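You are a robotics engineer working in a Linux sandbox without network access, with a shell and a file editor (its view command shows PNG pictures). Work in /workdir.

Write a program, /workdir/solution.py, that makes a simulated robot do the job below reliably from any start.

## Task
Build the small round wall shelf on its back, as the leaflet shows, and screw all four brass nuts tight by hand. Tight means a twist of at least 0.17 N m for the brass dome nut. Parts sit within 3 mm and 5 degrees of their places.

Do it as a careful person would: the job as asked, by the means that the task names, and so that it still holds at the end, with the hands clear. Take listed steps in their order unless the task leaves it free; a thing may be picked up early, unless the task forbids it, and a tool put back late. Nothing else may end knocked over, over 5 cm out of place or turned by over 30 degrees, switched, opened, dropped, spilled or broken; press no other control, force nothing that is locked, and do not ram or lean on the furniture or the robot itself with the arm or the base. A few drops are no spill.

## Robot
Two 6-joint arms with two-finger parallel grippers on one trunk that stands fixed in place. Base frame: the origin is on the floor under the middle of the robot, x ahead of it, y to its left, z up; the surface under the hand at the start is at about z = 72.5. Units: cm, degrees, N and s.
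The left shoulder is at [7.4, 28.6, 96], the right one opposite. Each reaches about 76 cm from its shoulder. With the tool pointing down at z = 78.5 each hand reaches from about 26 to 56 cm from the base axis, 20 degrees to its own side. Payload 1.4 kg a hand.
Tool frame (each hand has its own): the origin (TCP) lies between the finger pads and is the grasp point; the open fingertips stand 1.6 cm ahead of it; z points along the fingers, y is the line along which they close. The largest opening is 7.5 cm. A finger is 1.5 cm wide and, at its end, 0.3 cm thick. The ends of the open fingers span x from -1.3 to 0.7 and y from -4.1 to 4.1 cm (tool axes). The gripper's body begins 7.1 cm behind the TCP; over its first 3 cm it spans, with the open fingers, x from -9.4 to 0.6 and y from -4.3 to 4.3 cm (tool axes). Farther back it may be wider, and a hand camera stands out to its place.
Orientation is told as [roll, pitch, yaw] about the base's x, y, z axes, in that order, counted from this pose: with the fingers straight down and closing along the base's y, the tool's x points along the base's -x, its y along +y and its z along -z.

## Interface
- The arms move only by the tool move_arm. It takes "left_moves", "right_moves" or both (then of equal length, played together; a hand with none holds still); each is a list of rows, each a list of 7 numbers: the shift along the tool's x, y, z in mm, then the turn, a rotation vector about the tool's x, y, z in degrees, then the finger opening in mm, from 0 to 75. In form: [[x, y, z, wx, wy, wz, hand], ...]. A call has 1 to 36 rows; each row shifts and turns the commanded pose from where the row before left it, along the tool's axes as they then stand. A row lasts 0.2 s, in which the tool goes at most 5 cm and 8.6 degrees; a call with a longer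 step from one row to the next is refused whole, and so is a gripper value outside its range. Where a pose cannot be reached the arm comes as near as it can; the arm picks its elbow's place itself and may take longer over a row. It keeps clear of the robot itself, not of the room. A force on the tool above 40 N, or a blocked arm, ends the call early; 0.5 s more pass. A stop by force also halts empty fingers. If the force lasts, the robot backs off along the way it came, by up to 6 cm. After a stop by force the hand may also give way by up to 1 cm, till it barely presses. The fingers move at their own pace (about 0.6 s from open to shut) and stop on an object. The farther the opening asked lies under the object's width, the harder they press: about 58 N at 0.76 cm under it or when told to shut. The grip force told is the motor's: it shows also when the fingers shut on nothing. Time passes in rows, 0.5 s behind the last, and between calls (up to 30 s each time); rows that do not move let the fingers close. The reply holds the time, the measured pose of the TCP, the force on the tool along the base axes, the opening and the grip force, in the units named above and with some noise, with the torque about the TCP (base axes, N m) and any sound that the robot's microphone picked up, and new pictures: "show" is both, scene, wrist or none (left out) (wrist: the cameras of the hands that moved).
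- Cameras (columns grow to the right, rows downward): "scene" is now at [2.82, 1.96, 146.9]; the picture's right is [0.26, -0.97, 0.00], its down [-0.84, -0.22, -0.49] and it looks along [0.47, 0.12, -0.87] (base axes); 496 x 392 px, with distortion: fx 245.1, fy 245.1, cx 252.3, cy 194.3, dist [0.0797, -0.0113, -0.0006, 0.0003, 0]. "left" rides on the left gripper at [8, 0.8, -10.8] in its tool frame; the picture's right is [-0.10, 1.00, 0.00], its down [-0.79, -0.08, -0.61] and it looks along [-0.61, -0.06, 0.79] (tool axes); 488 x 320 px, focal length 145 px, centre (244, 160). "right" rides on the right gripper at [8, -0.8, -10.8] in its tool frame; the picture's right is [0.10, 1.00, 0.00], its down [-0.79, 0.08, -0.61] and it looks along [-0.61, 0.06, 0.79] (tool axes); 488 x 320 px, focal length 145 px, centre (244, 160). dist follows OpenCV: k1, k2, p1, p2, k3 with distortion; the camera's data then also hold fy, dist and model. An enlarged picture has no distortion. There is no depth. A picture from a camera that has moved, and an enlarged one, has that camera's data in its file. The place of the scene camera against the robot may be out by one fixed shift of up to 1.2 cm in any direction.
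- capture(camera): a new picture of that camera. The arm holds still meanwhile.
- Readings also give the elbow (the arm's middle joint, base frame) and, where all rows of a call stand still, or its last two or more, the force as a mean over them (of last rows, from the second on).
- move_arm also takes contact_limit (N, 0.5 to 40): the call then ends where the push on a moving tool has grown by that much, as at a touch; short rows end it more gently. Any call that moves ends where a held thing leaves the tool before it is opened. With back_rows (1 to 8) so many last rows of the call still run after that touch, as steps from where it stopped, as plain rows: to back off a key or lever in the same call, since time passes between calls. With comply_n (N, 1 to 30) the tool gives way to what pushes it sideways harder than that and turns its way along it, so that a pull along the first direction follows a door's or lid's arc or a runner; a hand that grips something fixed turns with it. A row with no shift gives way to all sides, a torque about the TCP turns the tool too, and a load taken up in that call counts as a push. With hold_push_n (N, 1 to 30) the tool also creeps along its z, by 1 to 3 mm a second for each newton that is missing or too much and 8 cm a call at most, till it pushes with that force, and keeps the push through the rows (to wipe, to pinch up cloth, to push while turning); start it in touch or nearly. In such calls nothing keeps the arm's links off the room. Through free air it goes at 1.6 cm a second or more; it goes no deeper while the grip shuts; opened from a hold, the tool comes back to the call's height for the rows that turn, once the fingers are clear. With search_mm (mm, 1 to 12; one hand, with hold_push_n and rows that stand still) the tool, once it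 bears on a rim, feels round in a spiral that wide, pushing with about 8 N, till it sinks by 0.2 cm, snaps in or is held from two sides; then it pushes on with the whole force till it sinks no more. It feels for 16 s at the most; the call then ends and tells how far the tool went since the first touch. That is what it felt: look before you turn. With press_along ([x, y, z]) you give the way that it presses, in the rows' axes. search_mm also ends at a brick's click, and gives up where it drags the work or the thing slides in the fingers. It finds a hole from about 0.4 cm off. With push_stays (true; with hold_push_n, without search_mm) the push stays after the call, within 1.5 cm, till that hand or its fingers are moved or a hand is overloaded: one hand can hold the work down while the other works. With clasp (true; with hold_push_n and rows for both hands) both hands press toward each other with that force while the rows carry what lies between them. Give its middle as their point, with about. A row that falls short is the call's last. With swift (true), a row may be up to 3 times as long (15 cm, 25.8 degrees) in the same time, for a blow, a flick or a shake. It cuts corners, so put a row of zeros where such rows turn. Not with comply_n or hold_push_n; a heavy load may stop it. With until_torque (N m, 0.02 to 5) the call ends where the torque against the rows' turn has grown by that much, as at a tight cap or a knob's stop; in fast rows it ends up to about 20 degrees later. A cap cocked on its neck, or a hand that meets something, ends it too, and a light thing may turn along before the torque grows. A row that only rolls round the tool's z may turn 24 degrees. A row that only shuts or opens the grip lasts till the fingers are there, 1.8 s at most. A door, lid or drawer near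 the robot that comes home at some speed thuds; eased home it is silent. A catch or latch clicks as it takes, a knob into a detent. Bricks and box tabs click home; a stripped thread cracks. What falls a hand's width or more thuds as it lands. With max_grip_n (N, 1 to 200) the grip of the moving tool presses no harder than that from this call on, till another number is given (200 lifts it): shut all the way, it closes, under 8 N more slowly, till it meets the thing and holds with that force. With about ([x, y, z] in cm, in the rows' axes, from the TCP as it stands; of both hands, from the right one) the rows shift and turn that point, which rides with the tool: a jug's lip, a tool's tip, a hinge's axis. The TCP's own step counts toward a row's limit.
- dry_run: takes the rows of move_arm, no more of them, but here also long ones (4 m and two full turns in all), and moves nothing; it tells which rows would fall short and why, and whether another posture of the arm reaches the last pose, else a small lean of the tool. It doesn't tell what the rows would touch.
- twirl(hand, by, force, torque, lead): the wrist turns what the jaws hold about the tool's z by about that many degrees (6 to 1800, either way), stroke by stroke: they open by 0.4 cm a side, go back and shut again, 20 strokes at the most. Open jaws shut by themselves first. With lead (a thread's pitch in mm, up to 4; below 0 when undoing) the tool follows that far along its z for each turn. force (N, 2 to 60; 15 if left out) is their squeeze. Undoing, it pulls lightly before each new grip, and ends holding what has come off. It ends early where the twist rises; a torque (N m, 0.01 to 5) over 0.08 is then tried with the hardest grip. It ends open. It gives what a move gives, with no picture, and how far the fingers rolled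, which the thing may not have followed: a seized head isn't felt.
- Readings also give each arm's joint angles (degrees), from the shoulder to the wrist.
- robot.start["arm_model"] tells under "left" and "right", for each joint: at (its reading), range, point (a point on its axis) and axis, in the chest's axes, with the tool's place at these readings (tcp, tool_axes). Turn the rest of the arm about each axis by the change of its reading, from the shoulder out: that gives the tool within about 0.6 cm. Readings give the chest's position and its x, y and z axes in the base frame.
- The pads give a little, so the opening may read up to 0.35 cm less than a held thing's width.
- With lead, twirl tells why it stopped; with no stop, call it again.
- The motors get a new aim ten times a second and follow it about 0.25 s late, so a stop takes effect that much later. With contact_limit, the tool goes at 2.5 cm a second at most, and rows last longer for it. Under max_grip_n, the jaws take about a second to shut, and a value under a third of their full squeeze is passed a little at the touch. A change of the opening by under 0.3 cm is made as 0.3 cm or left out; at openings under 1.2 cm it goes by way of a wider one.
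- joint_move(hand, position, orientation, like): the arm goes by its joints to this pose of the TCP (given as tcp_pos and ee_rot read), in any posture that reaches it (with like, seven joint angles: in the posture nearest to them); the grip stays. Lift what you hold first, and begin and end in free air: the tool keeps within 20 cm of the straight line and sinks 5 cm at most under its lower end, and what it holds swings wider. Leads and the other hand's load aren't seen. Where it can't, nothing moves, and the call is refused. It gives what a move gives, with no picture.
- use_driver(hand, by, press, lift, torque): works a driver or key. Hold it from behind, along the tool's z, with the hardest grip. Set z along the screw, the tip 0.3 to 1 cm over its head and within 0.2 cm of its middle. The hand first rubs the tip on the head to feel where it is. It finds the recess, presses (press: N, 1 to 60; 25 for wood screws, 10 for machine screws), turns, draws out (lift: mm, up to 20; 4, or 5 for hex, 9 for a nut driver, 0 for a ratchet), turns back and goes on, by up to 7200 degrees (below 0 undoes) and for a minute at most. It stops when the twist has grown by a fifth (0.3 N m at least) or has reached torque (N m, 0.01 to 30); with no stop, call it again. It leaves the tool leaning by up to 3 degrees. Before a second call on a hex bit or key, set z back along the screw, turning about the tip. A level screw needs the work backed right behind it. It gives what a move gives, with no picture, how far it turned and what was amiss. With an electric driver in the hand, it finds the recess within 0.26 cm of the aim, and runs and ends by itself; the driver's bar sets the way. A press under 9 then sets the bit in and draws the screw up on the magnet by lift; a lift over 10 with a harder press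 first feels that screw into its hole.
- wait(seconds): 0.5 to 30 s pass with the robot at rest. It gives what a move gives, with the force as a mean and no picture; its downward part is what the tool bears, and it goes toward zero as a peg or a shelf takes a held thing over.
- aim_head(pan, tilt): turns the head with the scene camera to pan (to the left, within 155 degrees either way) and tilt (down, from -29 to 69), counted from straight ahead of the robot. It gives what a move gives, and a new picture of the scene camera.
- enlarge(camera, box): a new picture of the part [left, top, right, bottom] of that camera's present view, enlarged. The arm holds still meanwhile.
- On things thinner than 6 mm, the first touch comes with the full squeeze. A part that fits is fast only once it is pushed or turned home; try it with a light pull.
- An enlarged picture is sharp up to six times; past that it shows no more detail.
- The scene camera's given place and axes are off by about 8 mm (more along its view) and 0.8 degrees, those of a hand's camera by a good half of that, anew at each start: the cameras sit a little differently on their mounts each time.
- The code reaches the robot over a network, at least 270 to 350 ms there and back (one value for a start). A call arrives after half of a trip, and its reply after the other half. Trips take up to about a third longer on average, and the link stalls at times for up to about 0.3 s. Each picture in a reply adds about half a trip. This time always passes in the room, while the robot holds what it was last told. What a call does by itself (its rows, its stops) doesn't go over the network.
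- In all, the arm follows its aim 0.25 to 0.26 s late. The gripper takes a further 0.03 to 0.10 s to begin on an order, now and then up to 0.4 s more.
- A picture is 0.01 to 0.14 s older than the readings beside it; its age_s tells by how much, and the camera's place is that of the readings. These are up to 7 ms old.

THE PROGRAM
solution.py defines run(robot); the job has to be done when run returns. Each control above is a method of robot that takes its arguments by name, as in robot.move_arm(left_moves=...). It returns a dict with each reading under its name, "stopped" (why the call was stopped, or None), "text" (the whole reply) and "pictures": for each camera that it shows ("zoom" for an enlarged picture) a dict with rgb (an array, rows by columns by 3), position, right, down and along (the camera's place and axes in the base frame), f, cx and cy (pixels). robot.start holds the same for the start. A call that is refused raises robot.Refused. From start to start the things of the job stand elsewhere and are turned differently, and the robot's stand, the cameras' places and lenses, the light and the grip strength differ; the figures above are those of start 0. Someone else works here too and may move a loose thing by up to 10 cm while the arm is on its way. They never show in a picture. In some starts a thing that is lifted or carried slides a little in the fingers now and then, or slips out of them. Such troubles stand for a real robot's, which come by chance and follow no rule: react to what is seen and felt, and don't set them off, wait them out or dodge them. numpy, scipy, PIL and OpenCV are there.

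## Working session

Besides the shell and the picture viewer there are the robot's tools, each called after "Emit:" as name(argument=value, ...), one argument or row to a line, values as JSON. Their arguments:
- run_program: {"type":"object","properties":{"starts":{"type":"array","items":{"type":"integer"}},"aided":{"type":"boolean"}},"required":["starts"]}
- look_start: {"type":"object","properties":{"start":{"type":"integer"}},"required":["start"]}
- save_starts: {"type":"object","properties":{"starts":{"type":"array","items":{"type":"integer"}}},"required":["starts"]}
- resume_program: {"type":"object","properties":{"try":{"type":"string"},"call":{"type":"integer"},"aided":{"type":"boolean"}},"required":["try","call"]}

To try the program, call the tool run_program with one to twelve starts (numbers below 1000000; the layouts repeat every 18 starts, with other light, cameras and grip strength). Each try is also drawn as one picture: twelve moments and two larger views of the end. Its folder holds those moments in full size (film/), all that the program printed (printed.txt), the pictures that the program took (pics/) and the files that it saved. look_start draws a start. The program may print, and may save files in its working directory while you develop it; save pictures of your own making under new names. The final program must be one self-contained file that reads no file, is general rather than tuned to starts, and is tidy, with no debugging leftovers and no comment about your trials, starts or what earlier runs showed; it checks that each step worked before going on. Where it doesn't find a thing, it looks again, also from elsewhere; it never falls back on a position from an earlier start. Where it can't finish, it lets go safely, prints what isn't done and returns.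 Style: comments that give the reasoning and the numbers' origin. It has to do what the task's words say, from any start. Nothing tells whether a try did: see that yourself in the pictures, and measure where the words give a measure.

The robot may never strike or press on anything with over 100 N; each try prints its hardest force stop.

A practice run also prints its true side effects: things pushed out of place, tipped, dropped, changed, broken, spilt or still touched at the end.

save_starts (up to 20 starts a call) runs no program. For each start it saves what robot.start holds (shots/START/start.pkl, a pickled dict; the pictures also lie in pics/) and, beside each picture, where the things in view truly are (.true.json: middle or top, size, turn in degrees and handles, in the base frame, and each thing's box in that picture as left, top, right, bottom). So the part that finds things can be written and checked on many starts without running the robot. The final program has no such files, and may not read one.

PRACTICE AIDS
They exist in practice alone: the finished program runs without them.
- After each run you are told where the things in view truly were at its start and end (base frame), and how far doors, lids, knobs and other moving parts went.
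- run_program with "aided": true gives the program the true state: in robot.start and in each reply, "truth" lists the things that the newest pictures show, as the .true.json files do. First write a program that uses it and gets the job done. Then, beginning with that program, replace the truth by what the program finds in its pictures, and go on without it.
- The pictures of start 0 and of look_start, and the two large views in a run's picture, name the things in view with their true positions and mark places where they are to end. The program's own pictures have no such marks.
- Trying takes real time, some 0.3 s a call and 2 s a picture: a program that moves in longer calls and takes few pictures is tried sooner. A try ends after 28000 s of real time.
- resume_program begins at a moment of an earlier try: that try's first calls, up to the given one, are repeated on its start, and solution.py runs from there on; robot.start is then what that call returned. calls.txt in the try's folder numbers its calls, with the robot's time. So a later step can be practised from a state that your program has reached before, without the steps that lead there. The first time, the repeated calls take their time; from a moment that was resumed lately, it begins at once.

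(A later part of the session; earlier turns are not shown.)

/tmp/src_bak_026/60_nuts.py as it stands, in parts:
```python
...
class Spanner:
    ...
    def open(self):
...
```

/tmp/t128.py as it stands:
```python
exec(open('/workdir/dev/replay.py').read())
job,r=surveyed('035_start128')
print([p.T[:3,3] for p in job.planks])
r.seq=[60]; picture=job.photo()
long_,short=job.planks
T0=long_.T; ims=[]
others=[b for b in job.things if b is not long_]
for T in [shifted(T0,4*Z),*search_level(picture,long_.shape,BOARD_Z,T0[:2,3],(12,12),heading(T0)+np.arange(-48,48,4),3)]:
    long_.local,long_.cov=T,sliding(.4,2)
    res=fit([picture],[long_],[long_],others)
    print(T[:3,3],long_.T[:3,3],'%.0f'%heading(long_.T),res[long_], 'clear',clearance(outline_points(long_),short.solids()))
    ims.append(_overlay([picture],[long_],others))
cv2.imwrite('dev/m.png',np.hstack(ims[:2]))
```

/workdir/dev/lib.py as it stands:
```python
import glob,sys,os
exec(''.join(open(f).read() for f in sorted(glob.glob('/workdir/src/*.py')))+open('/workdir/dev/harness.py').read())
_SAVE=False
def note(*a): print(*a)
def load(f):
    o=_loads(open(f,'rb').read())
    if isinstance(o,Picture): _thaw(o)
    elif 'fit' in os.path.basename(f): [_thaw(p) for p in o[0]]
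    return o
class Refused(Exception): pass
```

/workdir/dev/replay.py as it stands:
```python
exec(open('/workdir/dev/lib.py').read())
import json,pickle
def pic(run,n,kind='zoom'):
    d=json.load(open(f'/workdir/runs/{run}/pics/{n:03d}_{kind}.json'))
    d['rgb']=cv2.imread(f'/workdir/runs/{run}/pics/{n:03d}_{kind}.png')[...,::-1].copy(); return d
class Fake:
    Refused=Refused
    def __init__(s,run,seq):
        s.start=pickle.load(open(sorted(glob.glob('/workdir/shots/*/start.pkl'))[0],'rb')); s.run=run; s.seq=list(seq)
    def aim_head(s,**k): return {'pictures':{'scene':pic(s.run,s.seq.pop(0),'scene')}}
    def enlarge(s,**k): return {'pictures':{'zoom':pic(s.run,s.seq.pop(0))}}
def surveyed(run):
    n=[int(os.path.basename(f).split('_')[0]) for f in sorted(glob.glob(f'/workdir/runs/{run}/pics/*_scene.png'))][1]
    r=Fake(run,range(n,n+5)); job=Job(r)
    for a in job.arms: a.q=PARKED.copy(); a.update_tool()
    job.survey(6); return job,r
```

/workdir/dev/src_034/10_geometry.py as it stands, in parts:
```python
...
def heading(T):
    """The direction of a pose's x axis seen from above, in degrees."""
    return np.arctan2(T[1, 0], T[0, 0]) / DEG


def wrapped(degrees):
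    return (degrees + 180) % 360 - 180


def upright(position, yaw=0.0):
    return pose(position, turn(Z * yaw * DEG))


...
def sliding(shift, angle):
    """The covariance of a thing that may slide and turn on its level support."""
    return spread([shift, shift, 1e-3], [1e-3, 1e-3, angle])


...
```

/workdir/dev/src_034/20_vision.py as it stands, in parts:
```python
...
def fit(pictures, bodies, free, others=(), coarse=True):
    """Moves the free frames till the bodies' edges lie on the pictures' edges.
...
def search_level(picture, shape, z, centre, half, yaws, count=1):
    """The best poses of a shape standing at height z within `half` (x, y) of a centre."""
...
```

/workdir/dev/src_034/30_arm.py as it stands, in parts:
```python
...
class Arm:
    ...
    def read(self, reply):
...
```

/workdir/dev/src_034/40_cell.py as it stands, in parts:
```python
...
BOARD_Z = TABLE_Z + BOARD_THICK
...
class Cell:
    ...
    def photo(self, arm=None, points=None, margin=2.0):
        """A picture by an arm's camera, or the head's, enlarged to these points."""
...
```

View /workdir/dev/m.png

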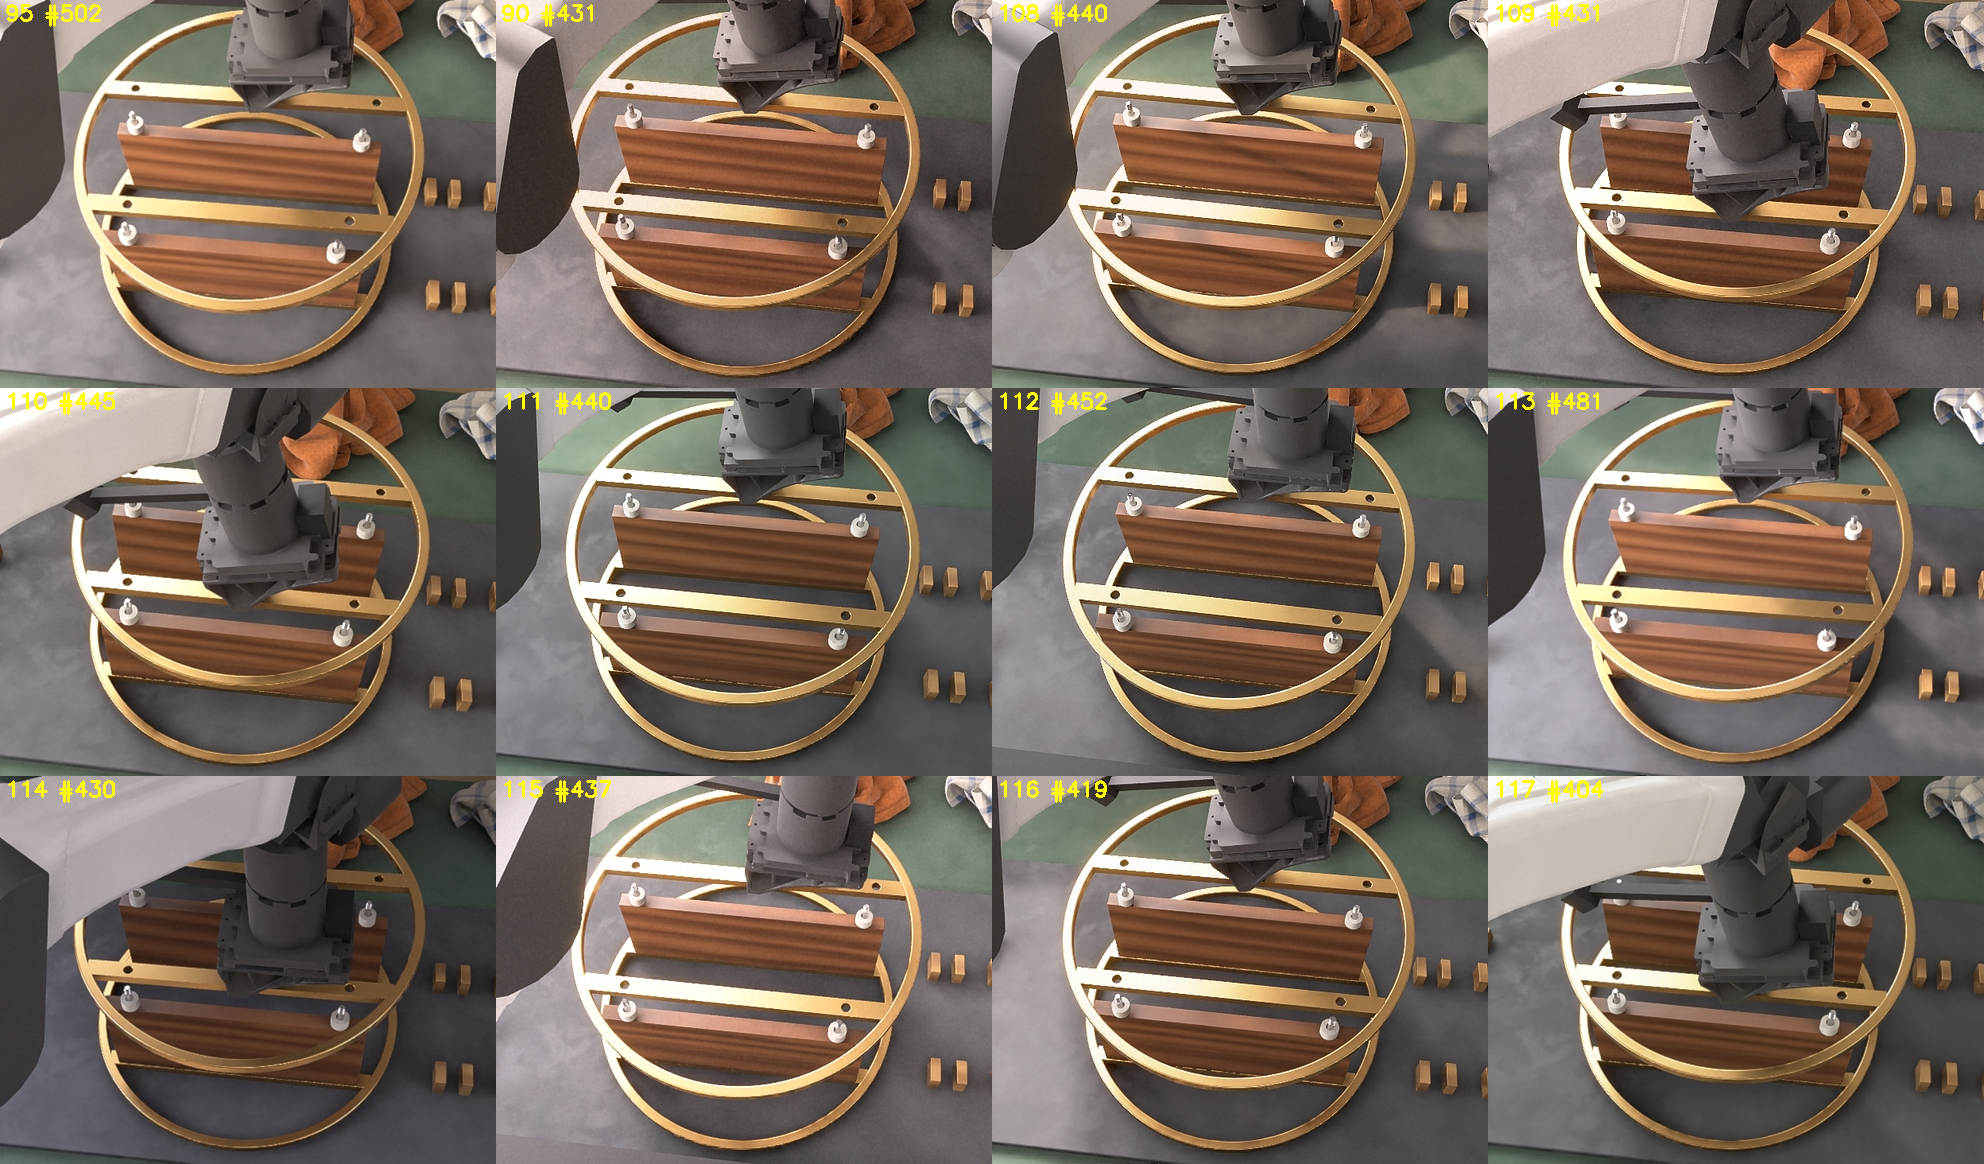

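```bash
cd /workdir; sed -i 's/^import json,pickle/import json,pickle\nCell.photo=_photo/' dev/replay.py; rm dev/m.png; python3 /tmp/t128.py
```

```text
[array([ 52.21, -21.36,  73.41]), array([ 52.24, -14.87,  73.4 ])]
[ 52.21 -21.36  77.41] [ 52.28 -21.33  77.41] 90 (np.float64(0.45), 280) clear 5.094804420541768
[ 52.81 -21.46  73.4 ] [ 52.4  -21.39  73.4 ] 90 (np.float64(0.91015625), 256) clear 5.144103751516129
[ 54.21 -15.16  73.4 ] [ 54.01 -14.86  73.4 ] 90 (np.float64(0.6696428571428571), 224) clear 0.0045077861244102735
[ 52.81 -10.96  73.4 ] [ 53.13 -11.14  73.4 ] 70 (np.float64(0.38341968911917096), 193) clear 0.020299592283222978
```

```bash
cd /workdir; cat > dev/mo.py <<'E'
import sys,cv2,glob,numpy as np
run=sys.argv[1]; cols=int(sys.argv[2]); t=[]
for n in sys.argv[3:]:
    f=glob.glob(f'/workdir/runs/{run}/pics/{int(n):03d}_*.png')[0]
    im=cv2.imread(f); im=np.pad(im,((0,392-im.shape[0]),(0,496-im.shape[1]),(0,0))); cv2.putText(im,n,(5,20),0,0.7,(0,255,255),2); t.append(im)
while len(t)%cols: t.append(t[0]*0)
cv2.imwrite('/workdir/dev/m.png',np.vstack([np.hstack(t[k:k+cols]) for k in range(0,len(t),cols)]))
E
python3 dev/mo.py 035_start128 4 48 49 60 61 62 64 67 68
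```

```text
(no output)
```

View /workdir/dev/m.png

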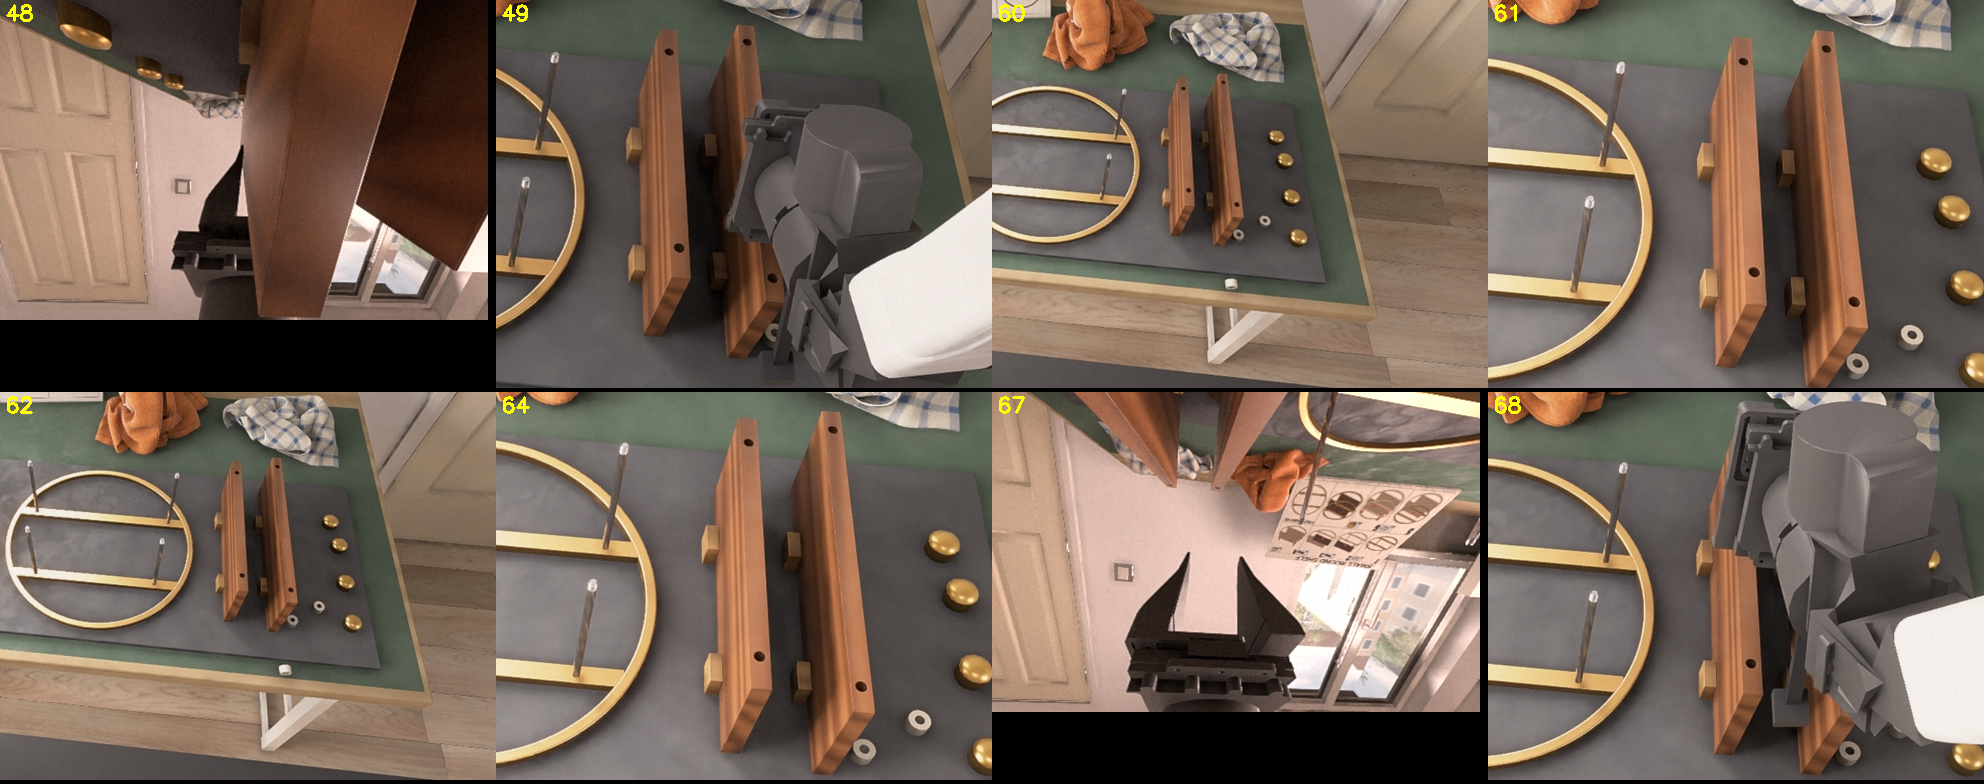

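```bash
cd /workdir; cat > /tmp/t128.py <<'E'
exec(open('/workdir/dev/replay.py').read())
job,r=surveyed('035_start128')
r.seq=[60]; picture=job.photo()
long_,short=job.planks
T0=long_.T; rng=np.random.default_rng(1)
others=[b for b in job.things if b is not long_]
for k in range(14):
    B=upright(T0[:3,3]+[*rng.normal(0,.6,2),3],heading(T0)+rng.uniform(-2.5,2.5)+180*(k%2)); out=[]
    for T in search_level(picture,long_.shape,BOARD_Z,B[:2,3],(12,12),heading(B)+np.arange(-48,48,4),3):
        long_.local,long_.cov=T,sliding(.4,2)
        res=fit([picture],[long_],[long_],others)
        out.append('%s %.2f/%d'%((long_.T-T0)[:2,3].round(1),*res[long_]))
    print('%.1f'%wrapped(heading(B)-heading(T0)),*out,sep=' | ')
E
python3 /tmp/t128.py; grep -h AGAIN runs/03[123]_*/notes.txt | awk '{print $5}' | sort | uniq -c | tr '\n' ' '
```

```text
-1.8 | [1.8 6.5] 0.68/224 | [ 0.2 -0. ] 0.91/256 | [ 2.  10.8] 0.33/193
179.6 | [ 0.2 -0. ] 0.93/253 | [1.1 6.5] 0.76/253 | [ 1.3 10.9] 0.30/193
0.2 | [1.2 6.5] 0.74/250 | [ 0.2 -0. ] 0.91/256 | [ 1.7 10.9] 0.33/193
-179.8 | [ 0.2 -0. ] 0.92/254 | [1.2 6.5] 0.74/253 | [ 2.7 10.6] 0.28/192
-1.0 | [ 0.2 -0. ] 0.91/256 | [1.2 6.5] 0.73/253 | [ 2.7 10.5] 0.28/192
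179.5 | [ 0.2 -0. ] 0.93/253 | [1.2 6.5] 0.74/253 | [ 2.4 10.6] 0.31/193
1.3 | [1.2 6.5] 0.69/226 | [ 2.1 11. ] 0.22/193 | [ 0.2 -0. ] 0.91/256
-177.6 | [1.2 6.5] 0.75/250 | [ 0.2 -0. ] 0.92/254 | [ 2.1 10.6] 0.29/193
0.2 | [1.2 6.5] 0.74/250 | [ 0.2 -0. ] 0.91/256 | [ 2.4 10.8] 0.29/193
-177.7 | [1.2 6.5] 0.75/252 | [ 0.2 -0. ] 0.92/254 | [ 2.  10.7] 0.30/193
0.6 | [ 0.2 -0. ] 0.91/256 | [1.2 6.5] 0.74/254 | [ 1.5 11. ] 0.28/193
-177.9 | [ 4.1 10.4] 0.21/190 | [1.2 6.5] 0.75/249 | [ 0.2 -0. ] 0.92/253
-0.2 | [1.2 6.5] 0.74/254 | [ 0.2 -0. ] 0.91/256 | [ 1.7 10.8] 0.33/193
-178.2 | [1.1 6.5] 0.75/248 | [ 0.2 -0. ] 0.93/253 | [ 2.7 10.8] 0.24/192
      1 0.80       1 0.81       4 0.84       1 0.85       2 0.86       7 0.87       4 0.88       3 0.89       4 0.90      11 0.91      16 0.92       7 0.93       4 0.94       3 0.95       2 0.96       9 0.97       5 0.98 
```

```bash
cd /workdir; for f in runs/02[5-9]_*/notes.txt runs/03[0-3]_*/notes.txt; do grep -v -E "settle|step |loose" $f | grep -B2 "slipped" | cut -c1-110 | sed "s|^|${f:5:12} |" | grep -v -e '--$' | awk '{print $1,$2,$3,$5,$6,$7,$8,$9}' | tr '\n' ';'; grep -q slipped $f && echo; done; grep -l slipped runs/0[23]*/printed.txt | wc -l; ls -d runs/02[5-9]_* runs/03* | wc -l; python3 - <<'E'
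import re
for run in ('035_start125','035_start127'):
    L=[l.split() for l in open(f'/workdir/runs/{run}/calls.txt')]
    # find_again: 5+ enlarges in a row
    i=0;out=[]
    while i<len(L):
        j=i
        while j<len(L) and L[j][3]=='enlarge': j+=1
        if j-i>=4 and i>20 and L[i-1][3]!='move_arm' or j-i>=6: out.append((L[i][0],L[i][1],j-i))
        i=j+1
    print(run,out)
E
```

```text
026_start19/ left_elbow: [11.59, 121.1]    ;026_start19/ right_tcp_pos: [50.     ;026_start19/ [37 73s TROUBLE the long plank Dropped('a;
031_start62/ [595 1207s travel right [ 38. 20.81;031_start62/ [596 1211s STOPPED stopped in row 8;031_start62/ [596 1211s TROUBLE the near right nut;031_start62/ [1256 3022s travel right [-6.11 57.7 69.88;031_start62/ [1257 3025s STOPPED stopped in row 5;031_start62/ [1257 3025s TROUBLE the near left nut;
031_start71/ [959 1936s travel right [ 33.28 17.53;031_start71/ [960 1939s STOPPED stopped in row 7;031_start71/ [960 1939s TROUBLE the far left nut;
032_start84/ [1024 1992s travel right [ 27.24 21.12;032_start84/ [1025 1995s STOPPED stopped in row 8;032_start84/ [1025 1995s TROUBLE the far left nut;
032_start87/ [494 838s travel right [ 30.65 31.65;032_start87/ [495 842s STOPPED stopped in row 7;032_start87/ [495 842s TROUBLE the far right nut;
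033_start99/ [38 72s fit0038_021 0.4s 0.89/375 0.89/140 0.94/135;033_start99/ [39 77s STOPPED stopped in row 7;033_start99/ [39 77s TROUBLE the long plank Dropped('a;
10
88
035_start125 [('202', '322.0', 6), ('234', '386.6', 6), ('340', '558.5', 6), ('407', '666.3', 6), ('467', '765.1', 6), ('522', '856.5', 6)]
035_start127 [('461', '752.2', 4)]
```

View /workdir/runs/035_start125/film.png

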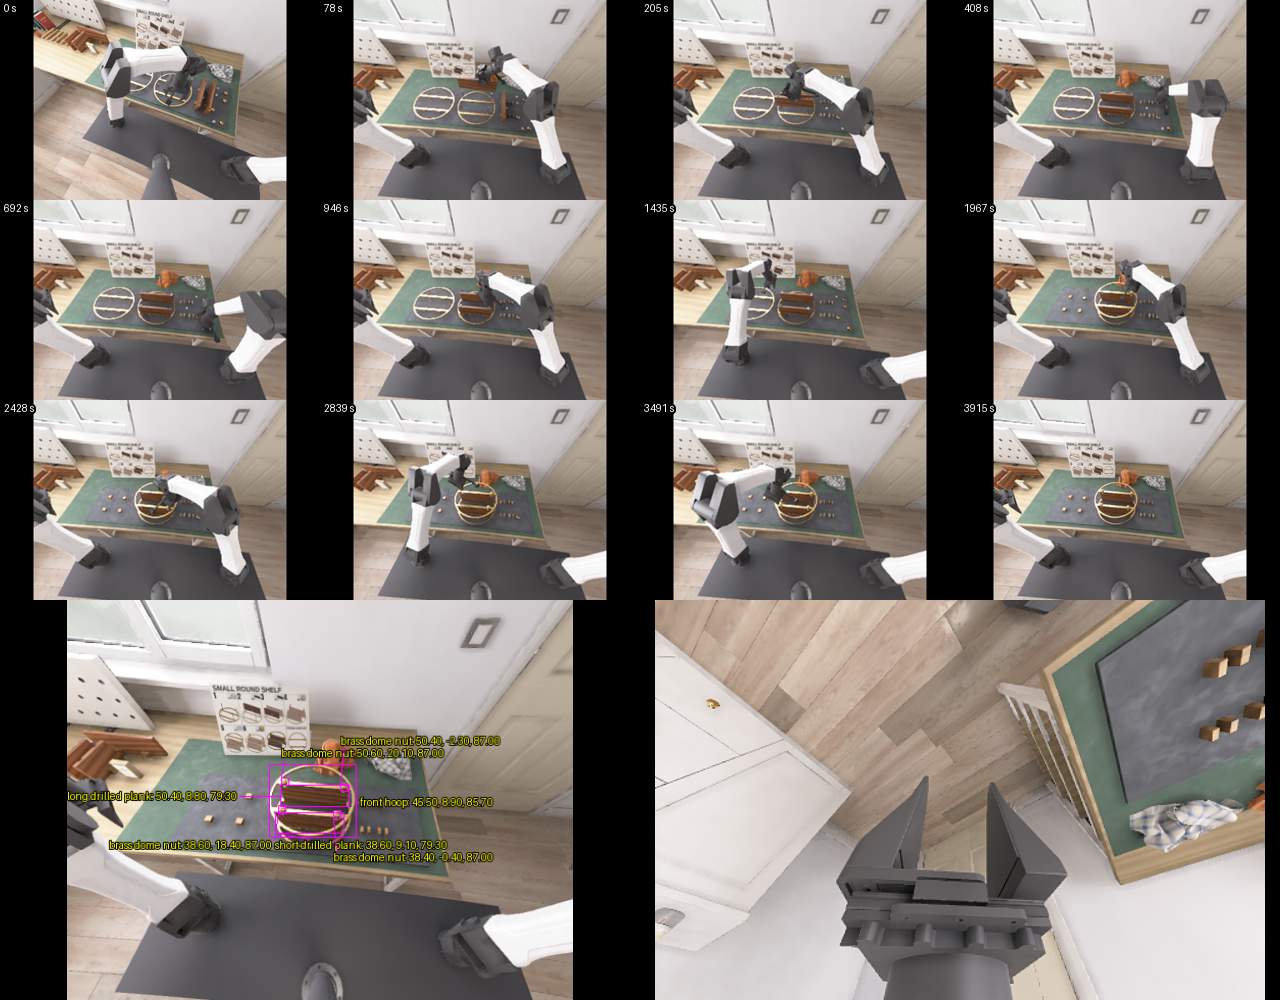

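```bash
cd /workdir; ls; ls dev | head -100; wc -l src/*.py solution.py; cmp solution.py dev/final_034.py && echo same; df -h /workdir | tail -1; ls /tmp/*.py
```

```text
dev
pics
runs
shots
solution.py
src
start0
arm0.py
base.py
bias.py
build.py
cal.pkl
cal.py
cal2.py
cal3.py
calls.py
col.py
drift.py
ed.py
final_034.py
fing.py
fits.py
g.pkl
geo.py
geo2.py
geo3.py
geo4.py
harness.py
ins.py
kin.py
lib.py
m.png
m2.png
mo.py
mock.py
mocks.sh
mont.py
n.sh
nutstarts.py
p1.py
pm.py
reach.py
refit.py
replay.py
s1.py
s2.py
shares.py
sp_check.py
src_031
src_032
src_033
src_034
sub.py
t1.py
t_56.py
t_70.py
t_gauge.py
t_plan.py
t_rod.py
t_slip.py
t_spots.py
tight.py
vis0.py
x2.py
   337 src/10_geometry.py
   367 src/20_vision.py
   388 src/30_arm.py
   316 src/40_cell.py
   294 src/45_small.py
   443 src/50_job.py
   144 src/60_nuts.py
   153 src/70_run.py
  2401 solution.py
  4843 total
same
/dev/vda        252G   27G   55G  33% /
/tmp/dev_solution.py
/tmp/e1.py
/tmp/e3.py
/tmp/e4.py
/tmp/f.py
/tmp/f2.py
/tmp/r.py
/tmp/rf.py
/tmp/sub.py
/tmp/t1.py
/tmp/t128.py
/tmp/t2.py
/tmp/t3.py
/tmp/t4.py
```

```bash
cd /workdir; cat src/40_cell.py
```

```text
# ---------------------------------------------------------------- knowing where things are

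BOARD_Z = TABLE_Z + BOARD_THICK
HEAD_PANS, HEAD_TILT = (6, 14, -2), 56              # each takes in all of the table that the arms can reach
WORK_CENTRE, WORK_HALF = (44, 10), (27, 55)         # that part of the table
PARKED = np.array([-57.7, 19, 82, 77, 90, -17])     # either arm, out to its side and out of the head's view
SEEN = 0.55                                         # share of a thing's edges that shows it is there
SURELY_SEEN = {"spacer": SEEN, "nut": 0.68}         # the hoops are brass too, so a nut has to show more
PLAINLY_SEEN = 0.82                                 # of a plank, more than its long edges alone make up


def outline_points(*bodies):
    return np.concatenate([apply(body.T, body.shape.edges[::5, 0]) for body in bodies])


def block_points(T, half_x, half_y, height):
    return apply(T, [[x, y, z] for x in (-half_x, half_x) for y in (-half_y, half_y) for z in (0, height)])


class Cell:
    """The robot, its cameras and the things on the table."""

    def __init__(self, robot):
        self.robot = robot
        self.arms = Arm(robot, "left"), Arm(robot, "right")
        self.things = []    # what is known exactly enough to fit pictures to
        self.loose = []     # the small parts that still lie about
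        self.failures = []  # places where a small part was not to be had
        self.enough = SEEN  # the share of edges that a look asks for

    def add(self, shape, T, cov=None, parent=None):
        self.things.append(Frame(T, cov, parent, shape))
        return self.things[-1]

    def photo(self, arm=None, points=None, margin=2.0):
        """A picture by an arm's camera, or the head's, enlarged to these points."""
        view, camera = (self.head_view, self.head) if arm is None else (arm.view, arm.camera)
        box = [0, 0, *view["rgb"].shape[1::-1]] if points is None else view_box(view, camera.T, points, margin)
        data = self.robot.enlarge(camera="scene" if arm is None else arm.side, box=box)["pictures"]["zoom"]
        blockers = [solid for other in self.arms if other is not arm for solid in other.solids()]
        if arm is None:
            blockers.append(PLATE)
        else:
            blockers += [arm.plate(arm.q), *(placed(solid, arm.tool.T) for solid in gripper_solids(arm.width))]
        return Picture(data, camera, blockers)

    def look(self, arm, pictures, loose=(), coarse=True, widenings=2):
        """Fits the hand's pose, and the `loose` frames, to pictures; returns whether all of them showed.

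        If they do not, the search is widened; a fit that still fails is undone. A plank that has slid
        lengthwise in the fingers still lies on its long edges, so it is sought on till it shows plainly.
        """
        bodies = self.things + [frame for frame in loose if frame not in self.things]
        telling = [body for body in bodies if body is not self.board]     # its dark edges are often lost
        free = [arm.tool, *loose]
        before = [(frame.local, frame.cov) for frame in free]
        merit, doubt, kept = 0, 1, before
        for wider, slack in ((1, 0), (3, 0.15), (8, 0.4))[:widenings + 1]:
            for frame, (local, cov) in zip(free, before):
                frame.local, frame.cov = local, cov * wider
                if frame.parent is arm.tool:
                    frame.cov = frame.cov + spread([slack, 0.1 * slack, slack], [2 * slack, 15 * slack, 2 * slack])
                elif frame.parent is None and frame is not arm.tool:
                    frame.cov = frame.cov + sliding(slack, 4 * slack)
            result = fit(pictures, bodies, free, self.things, coarse or wider > 1)
            shown = support(result, telling) > self.enough and all(
                support(result, [body for body in bodies if body.rides_on(frame)]) > self.enough - frame.faintness
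                for frame in loose)
            share = result[arm.held][0] if arm.held in loose and arm.held in self.planks else 1
            if shown and share > merit + 0.08:      # a smaller gain may be chance
                merit, doubt, kept = share, wider, [(frame.local, frame.cov) for frame in free]
            if merit > PLAINLY_SEEN:
                break
        for frame, (local, cov) in zip(free, kept):
            frame.local, frame.cov = local, cov
        if merit:
            arm.doubt(doubt)
            arm.learn()
        return merit > 0

    # ---- the first look round

    def calibrate_camera(self, arm):
        """Finds how the hand's camera sits, from the outline of the fingers at two openings."""
        pictures, fingers = [], []
        for opening in (7.0, 2.0):
            arm.set_opening(opening, 4)
            fingers.append(Frame(np.eye(4), parent=arm.tool, shape=fingers_shape(arm.width)))
            pictures.append(self.photo(arm, outline_points(fingers[-1]), 1.0))
            pictures[-1].blockers, pictures[-1].only = [], fingers[-1]
        return support(fit(pictures, fingers, [arm.camera]), fingers) > SEEN

    def find_hoops(self, wide):
        """Both hoops, the one with the rods first, each with its picture."""
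        ring = Shape([round_edge(HOOP_THICK * Z, radius, (0, 1), (0, 1)) for radius in (RING_INNER, RING_OUTER)])
        found = []
        for T in search_level(wide, ring, BOARD_Z, WORK_CENTRE, WORK_HALF, [0], 2):
            picture = self.photo(points=block_points(T, 16, 16, 8), margin=1)
            T, = search_level(picture, hoop_shape(False), BOARD_Z, T[:2, 3], (1.5, 1.5), range(-180, 180, 4))
            hoop = Frame(T, shape=hoop_shape(False))
            rods = [Frame(np.eye(4), parent=hoop, shape=rod_shape(rod)) for rod in RODS]
            for bodies, cov in (([hoop], spread([0.8, 0.6, 1.5], [0.7, 0.7, 2])), ([hoop, *rods], spread(0.3, 0.5))):
                hoop.cov = cov
                result = fit([picture], bodies, [hoop])
            if result[hoop][0] < SEEN:
                raise Trouble("the two hoops were not found")
            found.append((support(result, rods), hoop.T, picture))
        return [item[1:] for item in sorted(found, key=lambda item: -item[0])]

    def find_plank(self, bar, picture, centre, half, yaws):
        """The best fit of one plank standing on edge, clear of the things already known."""
        known = [solid for thing in self.things for solid in thing.solids() if not thing.rides_on(self.board)]
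        found = []
        for T in search_level(picture, plank_shape(bar), BOARD_Z, centre, half, yaws, 5):
            plank = Frame(T, spread([0.6, 0.6, 0.02], [0.4, 0.1, 3]), shape=plank_shape(bar))
            if clearance(outline_points(plank), known) > 1:
                found.append((fit([picture], [plank], [plank], self.things)[plank][0], plank))
        return max(found, key=lambda item: item[0], default=(0, None))

    def survey(self, pan):
        """Finds the big parts and the board, and from them the head camera's true place."""
        self.things = []
        self.head_view = self.robot.aim_head(pan=pan, tilt=HEAD_TILT)["pictures"]["scene"]
        self.head = Frame(camera_pose(self.head_view))
        wide = self.photo()
        (back, back_picture), (front, front_picture) = self.find_hoops(wide)

        # The back hoop lies on the level board: that takes out the camera's errors of height and tilt.
        level = upright([*back[:2, 3], BOARD_Z], heading(back))
        correction = level @ inverse(back)
        self.head.local = correction @ self.head.local
        self.hoop = self.add(hoop_shape(False), level)
        self.rods = {rod: self.add(rod_shape(rod), np.eye(4), parent=self.hoop) for rod in RODS}
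        front = correction @ front
        self.front = self.add(hoop_shape(True), upright([*front[:2, 3], BOARD_Z + FRONT_HOOP_REST], heading(front)),
                              spread([0.6, 0.6, 0.3], [0.3, 0.3, 1]))
        fit([front_picture], [self.front], [self.front])

        # The board runs through both hoops; the planks stand on it beyond the back hoop.
        along = unit((self.front.T - level)[:2, 3])
        yaw = np.arctan2(-along[0], along[1]) / DEG
        centre = level[:2, 3] - 27 * along
        picture = self.photo(points=block_points(upright([*centre, BOARD_Z], yaw), 17, 13, 8), margin=1)
        pictures = [back_picture, front_picture, picture]
        self.board = self.add(board_shape(), upright([*(level[:2, 3] + BOARD_OFFSET * along), BOARD_Z], yaw))
        self.add(blocks_shape(), np.eye(4), parent=self.board)
        self.planks = []
        for bar in (0, 1):
            share, plank = self.find_plank(bar, picture, centre, (12, 16), yaw + 90 + np.arange(-24, 25, 6))
            if share < SEEN:
                raise Trouble("a plank was not found")
            self.things.append(plank)
            self.planks.append(plank)
        # Where each big part belongs on the back hoop.
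        self.seats = {plank: pose([x, 0, PLANK_SEAT]) for plank, x in zip(self.planks, BAR_X)}
        self.seats[self.front] = pose(FRONT_SEAT * Z)

        free = [self.hoop, self.front, self.board, *self.planks]
        for frame in free:
            frame.cov = sliding(0.1, 0.3)
        self.head.cov = spread(0.3, 0.3)
        for frame in (self.front, *self.planks):
            frame.cov = spread([0.1, 0.1, 0.03], [0.2, 0.1, 0.3])
        fit(pictures, self.things, [self.head, *free], coarse=False)

    def find_again(self):
        """With both arms parked: finds each big part where it was, on its seat, nearby, or anywhere round there."""
        for thing in (self.hoop, self.front, *self.planks):
            if thing.parent is not None:
                continue
            riders = [body for body in self.things if body.rides_on(thing)]
            others = [body for body in self.things if body not in riders]
            centre, yaw, found = thing.T[:2, 3], heading(thing.T), []
            picture = self.photo(points=block_points(pose([*centre, BOARD_Z]), 30, 30, 5), margin=0)
            floors = (BOARD_Z, BOARD_Z + FRONT_HOOP_REST) if thing is self.front else (BOARD_Z,)
            likely = [thing.T] + ([] if thing is self.hoop else [self.hoop.T @ self.seats[thing]])
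            searched = (T for reach, swing in ((12, 48), (20, 180)) for z in floors for T in search_level(
                picture, thing.shape, z, centre, (reach, reach), yaw + np.arange(-swing, swing, 4), 3))
            for T in itertools.chain(likely, searched):
                thing.local = T
                thing.cov = spread([0.4, 0.4, 0.3], [1.5, 1.5, 2]) if thing is self.front else sliding(0.4, 2)
                found.append((support(fit([picture], riders, [thing], others), riders), thing.local))
                if found[-1][0] > 0.75:
                    break
            share, thing.local = max(found, key=lambda item: item[0])
            note('AGAIN %.2f' % share, thing.T[:3, 3], heading(thing.T), 'was', centre, yaw)  #D
            if share < SEEN:
                raise Trouble("a big part is not to be found")
            thing.cov = sliding(0.2, 0.5)
            fit([self.photo(points=outline_points(*riders), margin=1)], riders, [thing], others)

    def calibrate_arm(self, arm):
        """Finds the arm's errors, which may be 4 cm and 6 degrees, from wide views high above the hoop."""
        side, found = np.sign(arm.pivots[0, 1]), 0
        for x, y, swing, lean in ((-6, 17, -20, 15), (-3, 11, 15, 35), (-8, 12, 0, 5), (-4, 20, -35, 30)):
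            point = apply(self.hoop.T, [x, side * y, 22 - 2 * found])
            posture = arm.solve(pose(point, hand_axes(arm.bearing(point)[0] + side * swing, lean)))
            if posture is not None:
                self.travel(arm, posture)
                found += self.look(arm, [self.photo(arm)])
            if found == 2:
                return
        if not found:
            raise Trouble(f"the {arm.side} hand's camera does not show the hoops")

    # ---- the small parts that lie about

    def off_board(self, point):
        """How far a point lies beyond the board's edge; below zero, how far inside it."""
        return (abs(apply(inverse(self.board.T), point)[:2]) - BOARD_HALF).max()

    def floor_at(self, point):
        return TABLE_Z if self.off_board(point) > 0 else BOARD_Z

    def note_loose(self, picture, near=None):
        """Brings the list of loose parts up to date with a picture, or with its part within 9 cm of a point."""
        def counts(point):
            return near is None or np.linalg.norm((point - near)[:2]) < 9

        def in_plain_view(part):
            points = block_points(pose(part.centre - 0.4 * Z), 1.3, 1.3, 0.8)
            return counts(part.centre) and picture.covers(points).all() and not picture.hides(points, things).any()

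        things, found = [thing for thing in self.things if thing is not self.board], []
        for merit, kind, point in colour_spots(picture, self.board.T, things):
            floor = self.floor_at(point)
            point = picture.on_level(picture.project(point), floor + 0.8)
            if counts(point):
                found.append(SmallPart(kind, pose([*point[:2], floor]), merit=merit))
        self.loose = found + [old for old in self.loose if not in_plain_view(old)
                              and all(np.linalg.norm(old.centre - new.centre) > 1.5 for new in found)]
        note('loose', *['%s%.2f(%.1f,%.1f)' % (p.kind[0], p.merit, *p.centre[:2]) for p in self.loose if self.off_board(p.centre) < 3])  #D

    def identify(self, picture, guess):
        """How the part lies that shows at a guess: standing, on its side or aslant. None if it is no part."""
        def tried(R, height, cov, handicap):
            centre = picture.on_level(picture.project(guess.centre + 0.3 * Z), guess.T[2, 3] + height + 0.15)
            part = SmallPart(guess.kind, pose(centre - 0.15 * Z - guess.height / 2 * R[:, 2], R), cov)
            share, count = fit([picture], [part], [part], self.things + others)[part]
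            apart = clearance(part.centre[None], solids) > 0.4      # the blocks are coloured much like brass
            return (share - handicap if count > 20 and apart else 0), part

        others = [part for part in self.loose if part is not guess]
        solids = [solid for thing in self.things if thing is not self.board for solid in thing.solids()]
        results = [tried(np.eye(3), guess.height / 2, spread([0.3, 0.3, 0.05], [0.5, 0.5, 1]), 0)]
        if results[0][0] < 0.78:
            for yaw in range(0, 180 if guess.kind == "spacer" else 360, 30):
                for tilt, cov in ((90, spread([0.3, 0.3, 0.05], [1, 1, 12])), (35, spread(0.35, 12))):
                    results.append(tried(turn(Z * yaw * DEG) @ turn(Y * tilt * DEG), guess.radius, cov, 0.05))
        share, part = max(results, key=lambda result: result[0])
        note('identify', guess.kind, '%.2f tilt %.0f' % (share, part.tilt()), part.centre, part.T[:3, 2])  #D
        return part if share > SURELY_SEEN[guess.kind] else None

    # ---- getting about

    def beyond_board(self):
        """Where other things stand: low ones behind the board, and the leaflet behind those."""
        return [placed(box_solid([BOARD_HALF[0] + gap, -90, -1], [90, 90, height]), self.board.T)
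                for gap, height in ((4, 8), (11, 35))]

    def whole_shelf(self, height):
        """A post round the whole shelf; a post's solid lies a little inside its radius."""
        return placed(post_solid(np.zeros(3), 1.08 * RING_OUTER, height), self.hoop.T)

    def big_obstacles(self, arm):
        """What a travelling hand keeps clear of, in bulk."""
        solids = [PLATE, box_solid([-200, -200, 0], [200, 200, BOARD_Z + 2.7]), *self.beyond_board(),
                  self.whole_shelf(ROD_TOP + 0.8)]
        return solids + [plank.solids()[0] for plank in self.planks if plank is not arm.held]

    def near_obstacles(self, but):
        """What a hand at work keeps clear of; rods are thickened so that they cannot slip between its points."""
        solids = [placed(post_solid(rod_foot(rod), 0.8, ROD_TOP + 0.2), self.hoop.T) for rod in RODS]
        if self.front.parent is self.hoop:
            solids.append(self.whole_shelf(NUT_SEAT))
        return solids + [solid for thing in self.things + self.loose for solid in thing.solids()
                         if thing is not but and thing is not self.board]

    def route(self, arm, goal, guard_room):
        """Postures up, across and down to a goal, on the lowest way that leaves 2 cm of room."""
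        solids, points = self.big_obstacles(arm), arm.points(max(arm.opening, arm.width))
        routes = []
        for height in (0, *(BOARD_Z + np.array([6, 12.5, 17, 20, 24]))):
            up, down = arm.rise(arm.q, height), arm.rise(goal, height)[::-1]
            across, checked = ([arm.unfolded(q, guard_room) for q in arm.ramp(up[-1], down[0], speed)]
                               for speed in (4.0, 2.0))
            room = min(clearance(apply(arm.predict(q), points), solids) for q in checked)
            routes.append((room, up[1:] + across + down))
            if room > 2:
                break
        note('travel', arm.side, goal, 'room %.1f' % max(r[0] for r in routes))  #D
        return max(routes, key=lambda route: route[0])[1]

    def travel(self, arm, goal):
        """Goes to a posture, over the top of what is in the way, once the other arm is out of it."""
        if goal is None:
            raise Trouble(f"a place is out of the {arm.side} arm's reach")
        for other in self.arms:
            if goal is not PARKED and (other is not arm or (arm.adrift and arm.held is None)):
                self.park(other)
        # Where the robot stops short of its own body or at a joint's end, a wider way is tried from there.
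        for more in (0, 2, 4):
            if arm.follow(self.route(arm, goal, GUARD_ROOM + more)):
                return
            if arm.stopped:
                break
            arm.jump(np.clip(arm.resting(arm.q), arm.limits[:, 0] + 5, arm.limits[:, 1] - 5))
        raise Trouble(f"the {arm.side} arm was stopped on its way")

    def park(self, arm):
        if abs(arm.q - PARKED).max() > 5:
            self.travel(arm, PARKED)
        if arm.adrift:
            arm.jump(PARKED)
```

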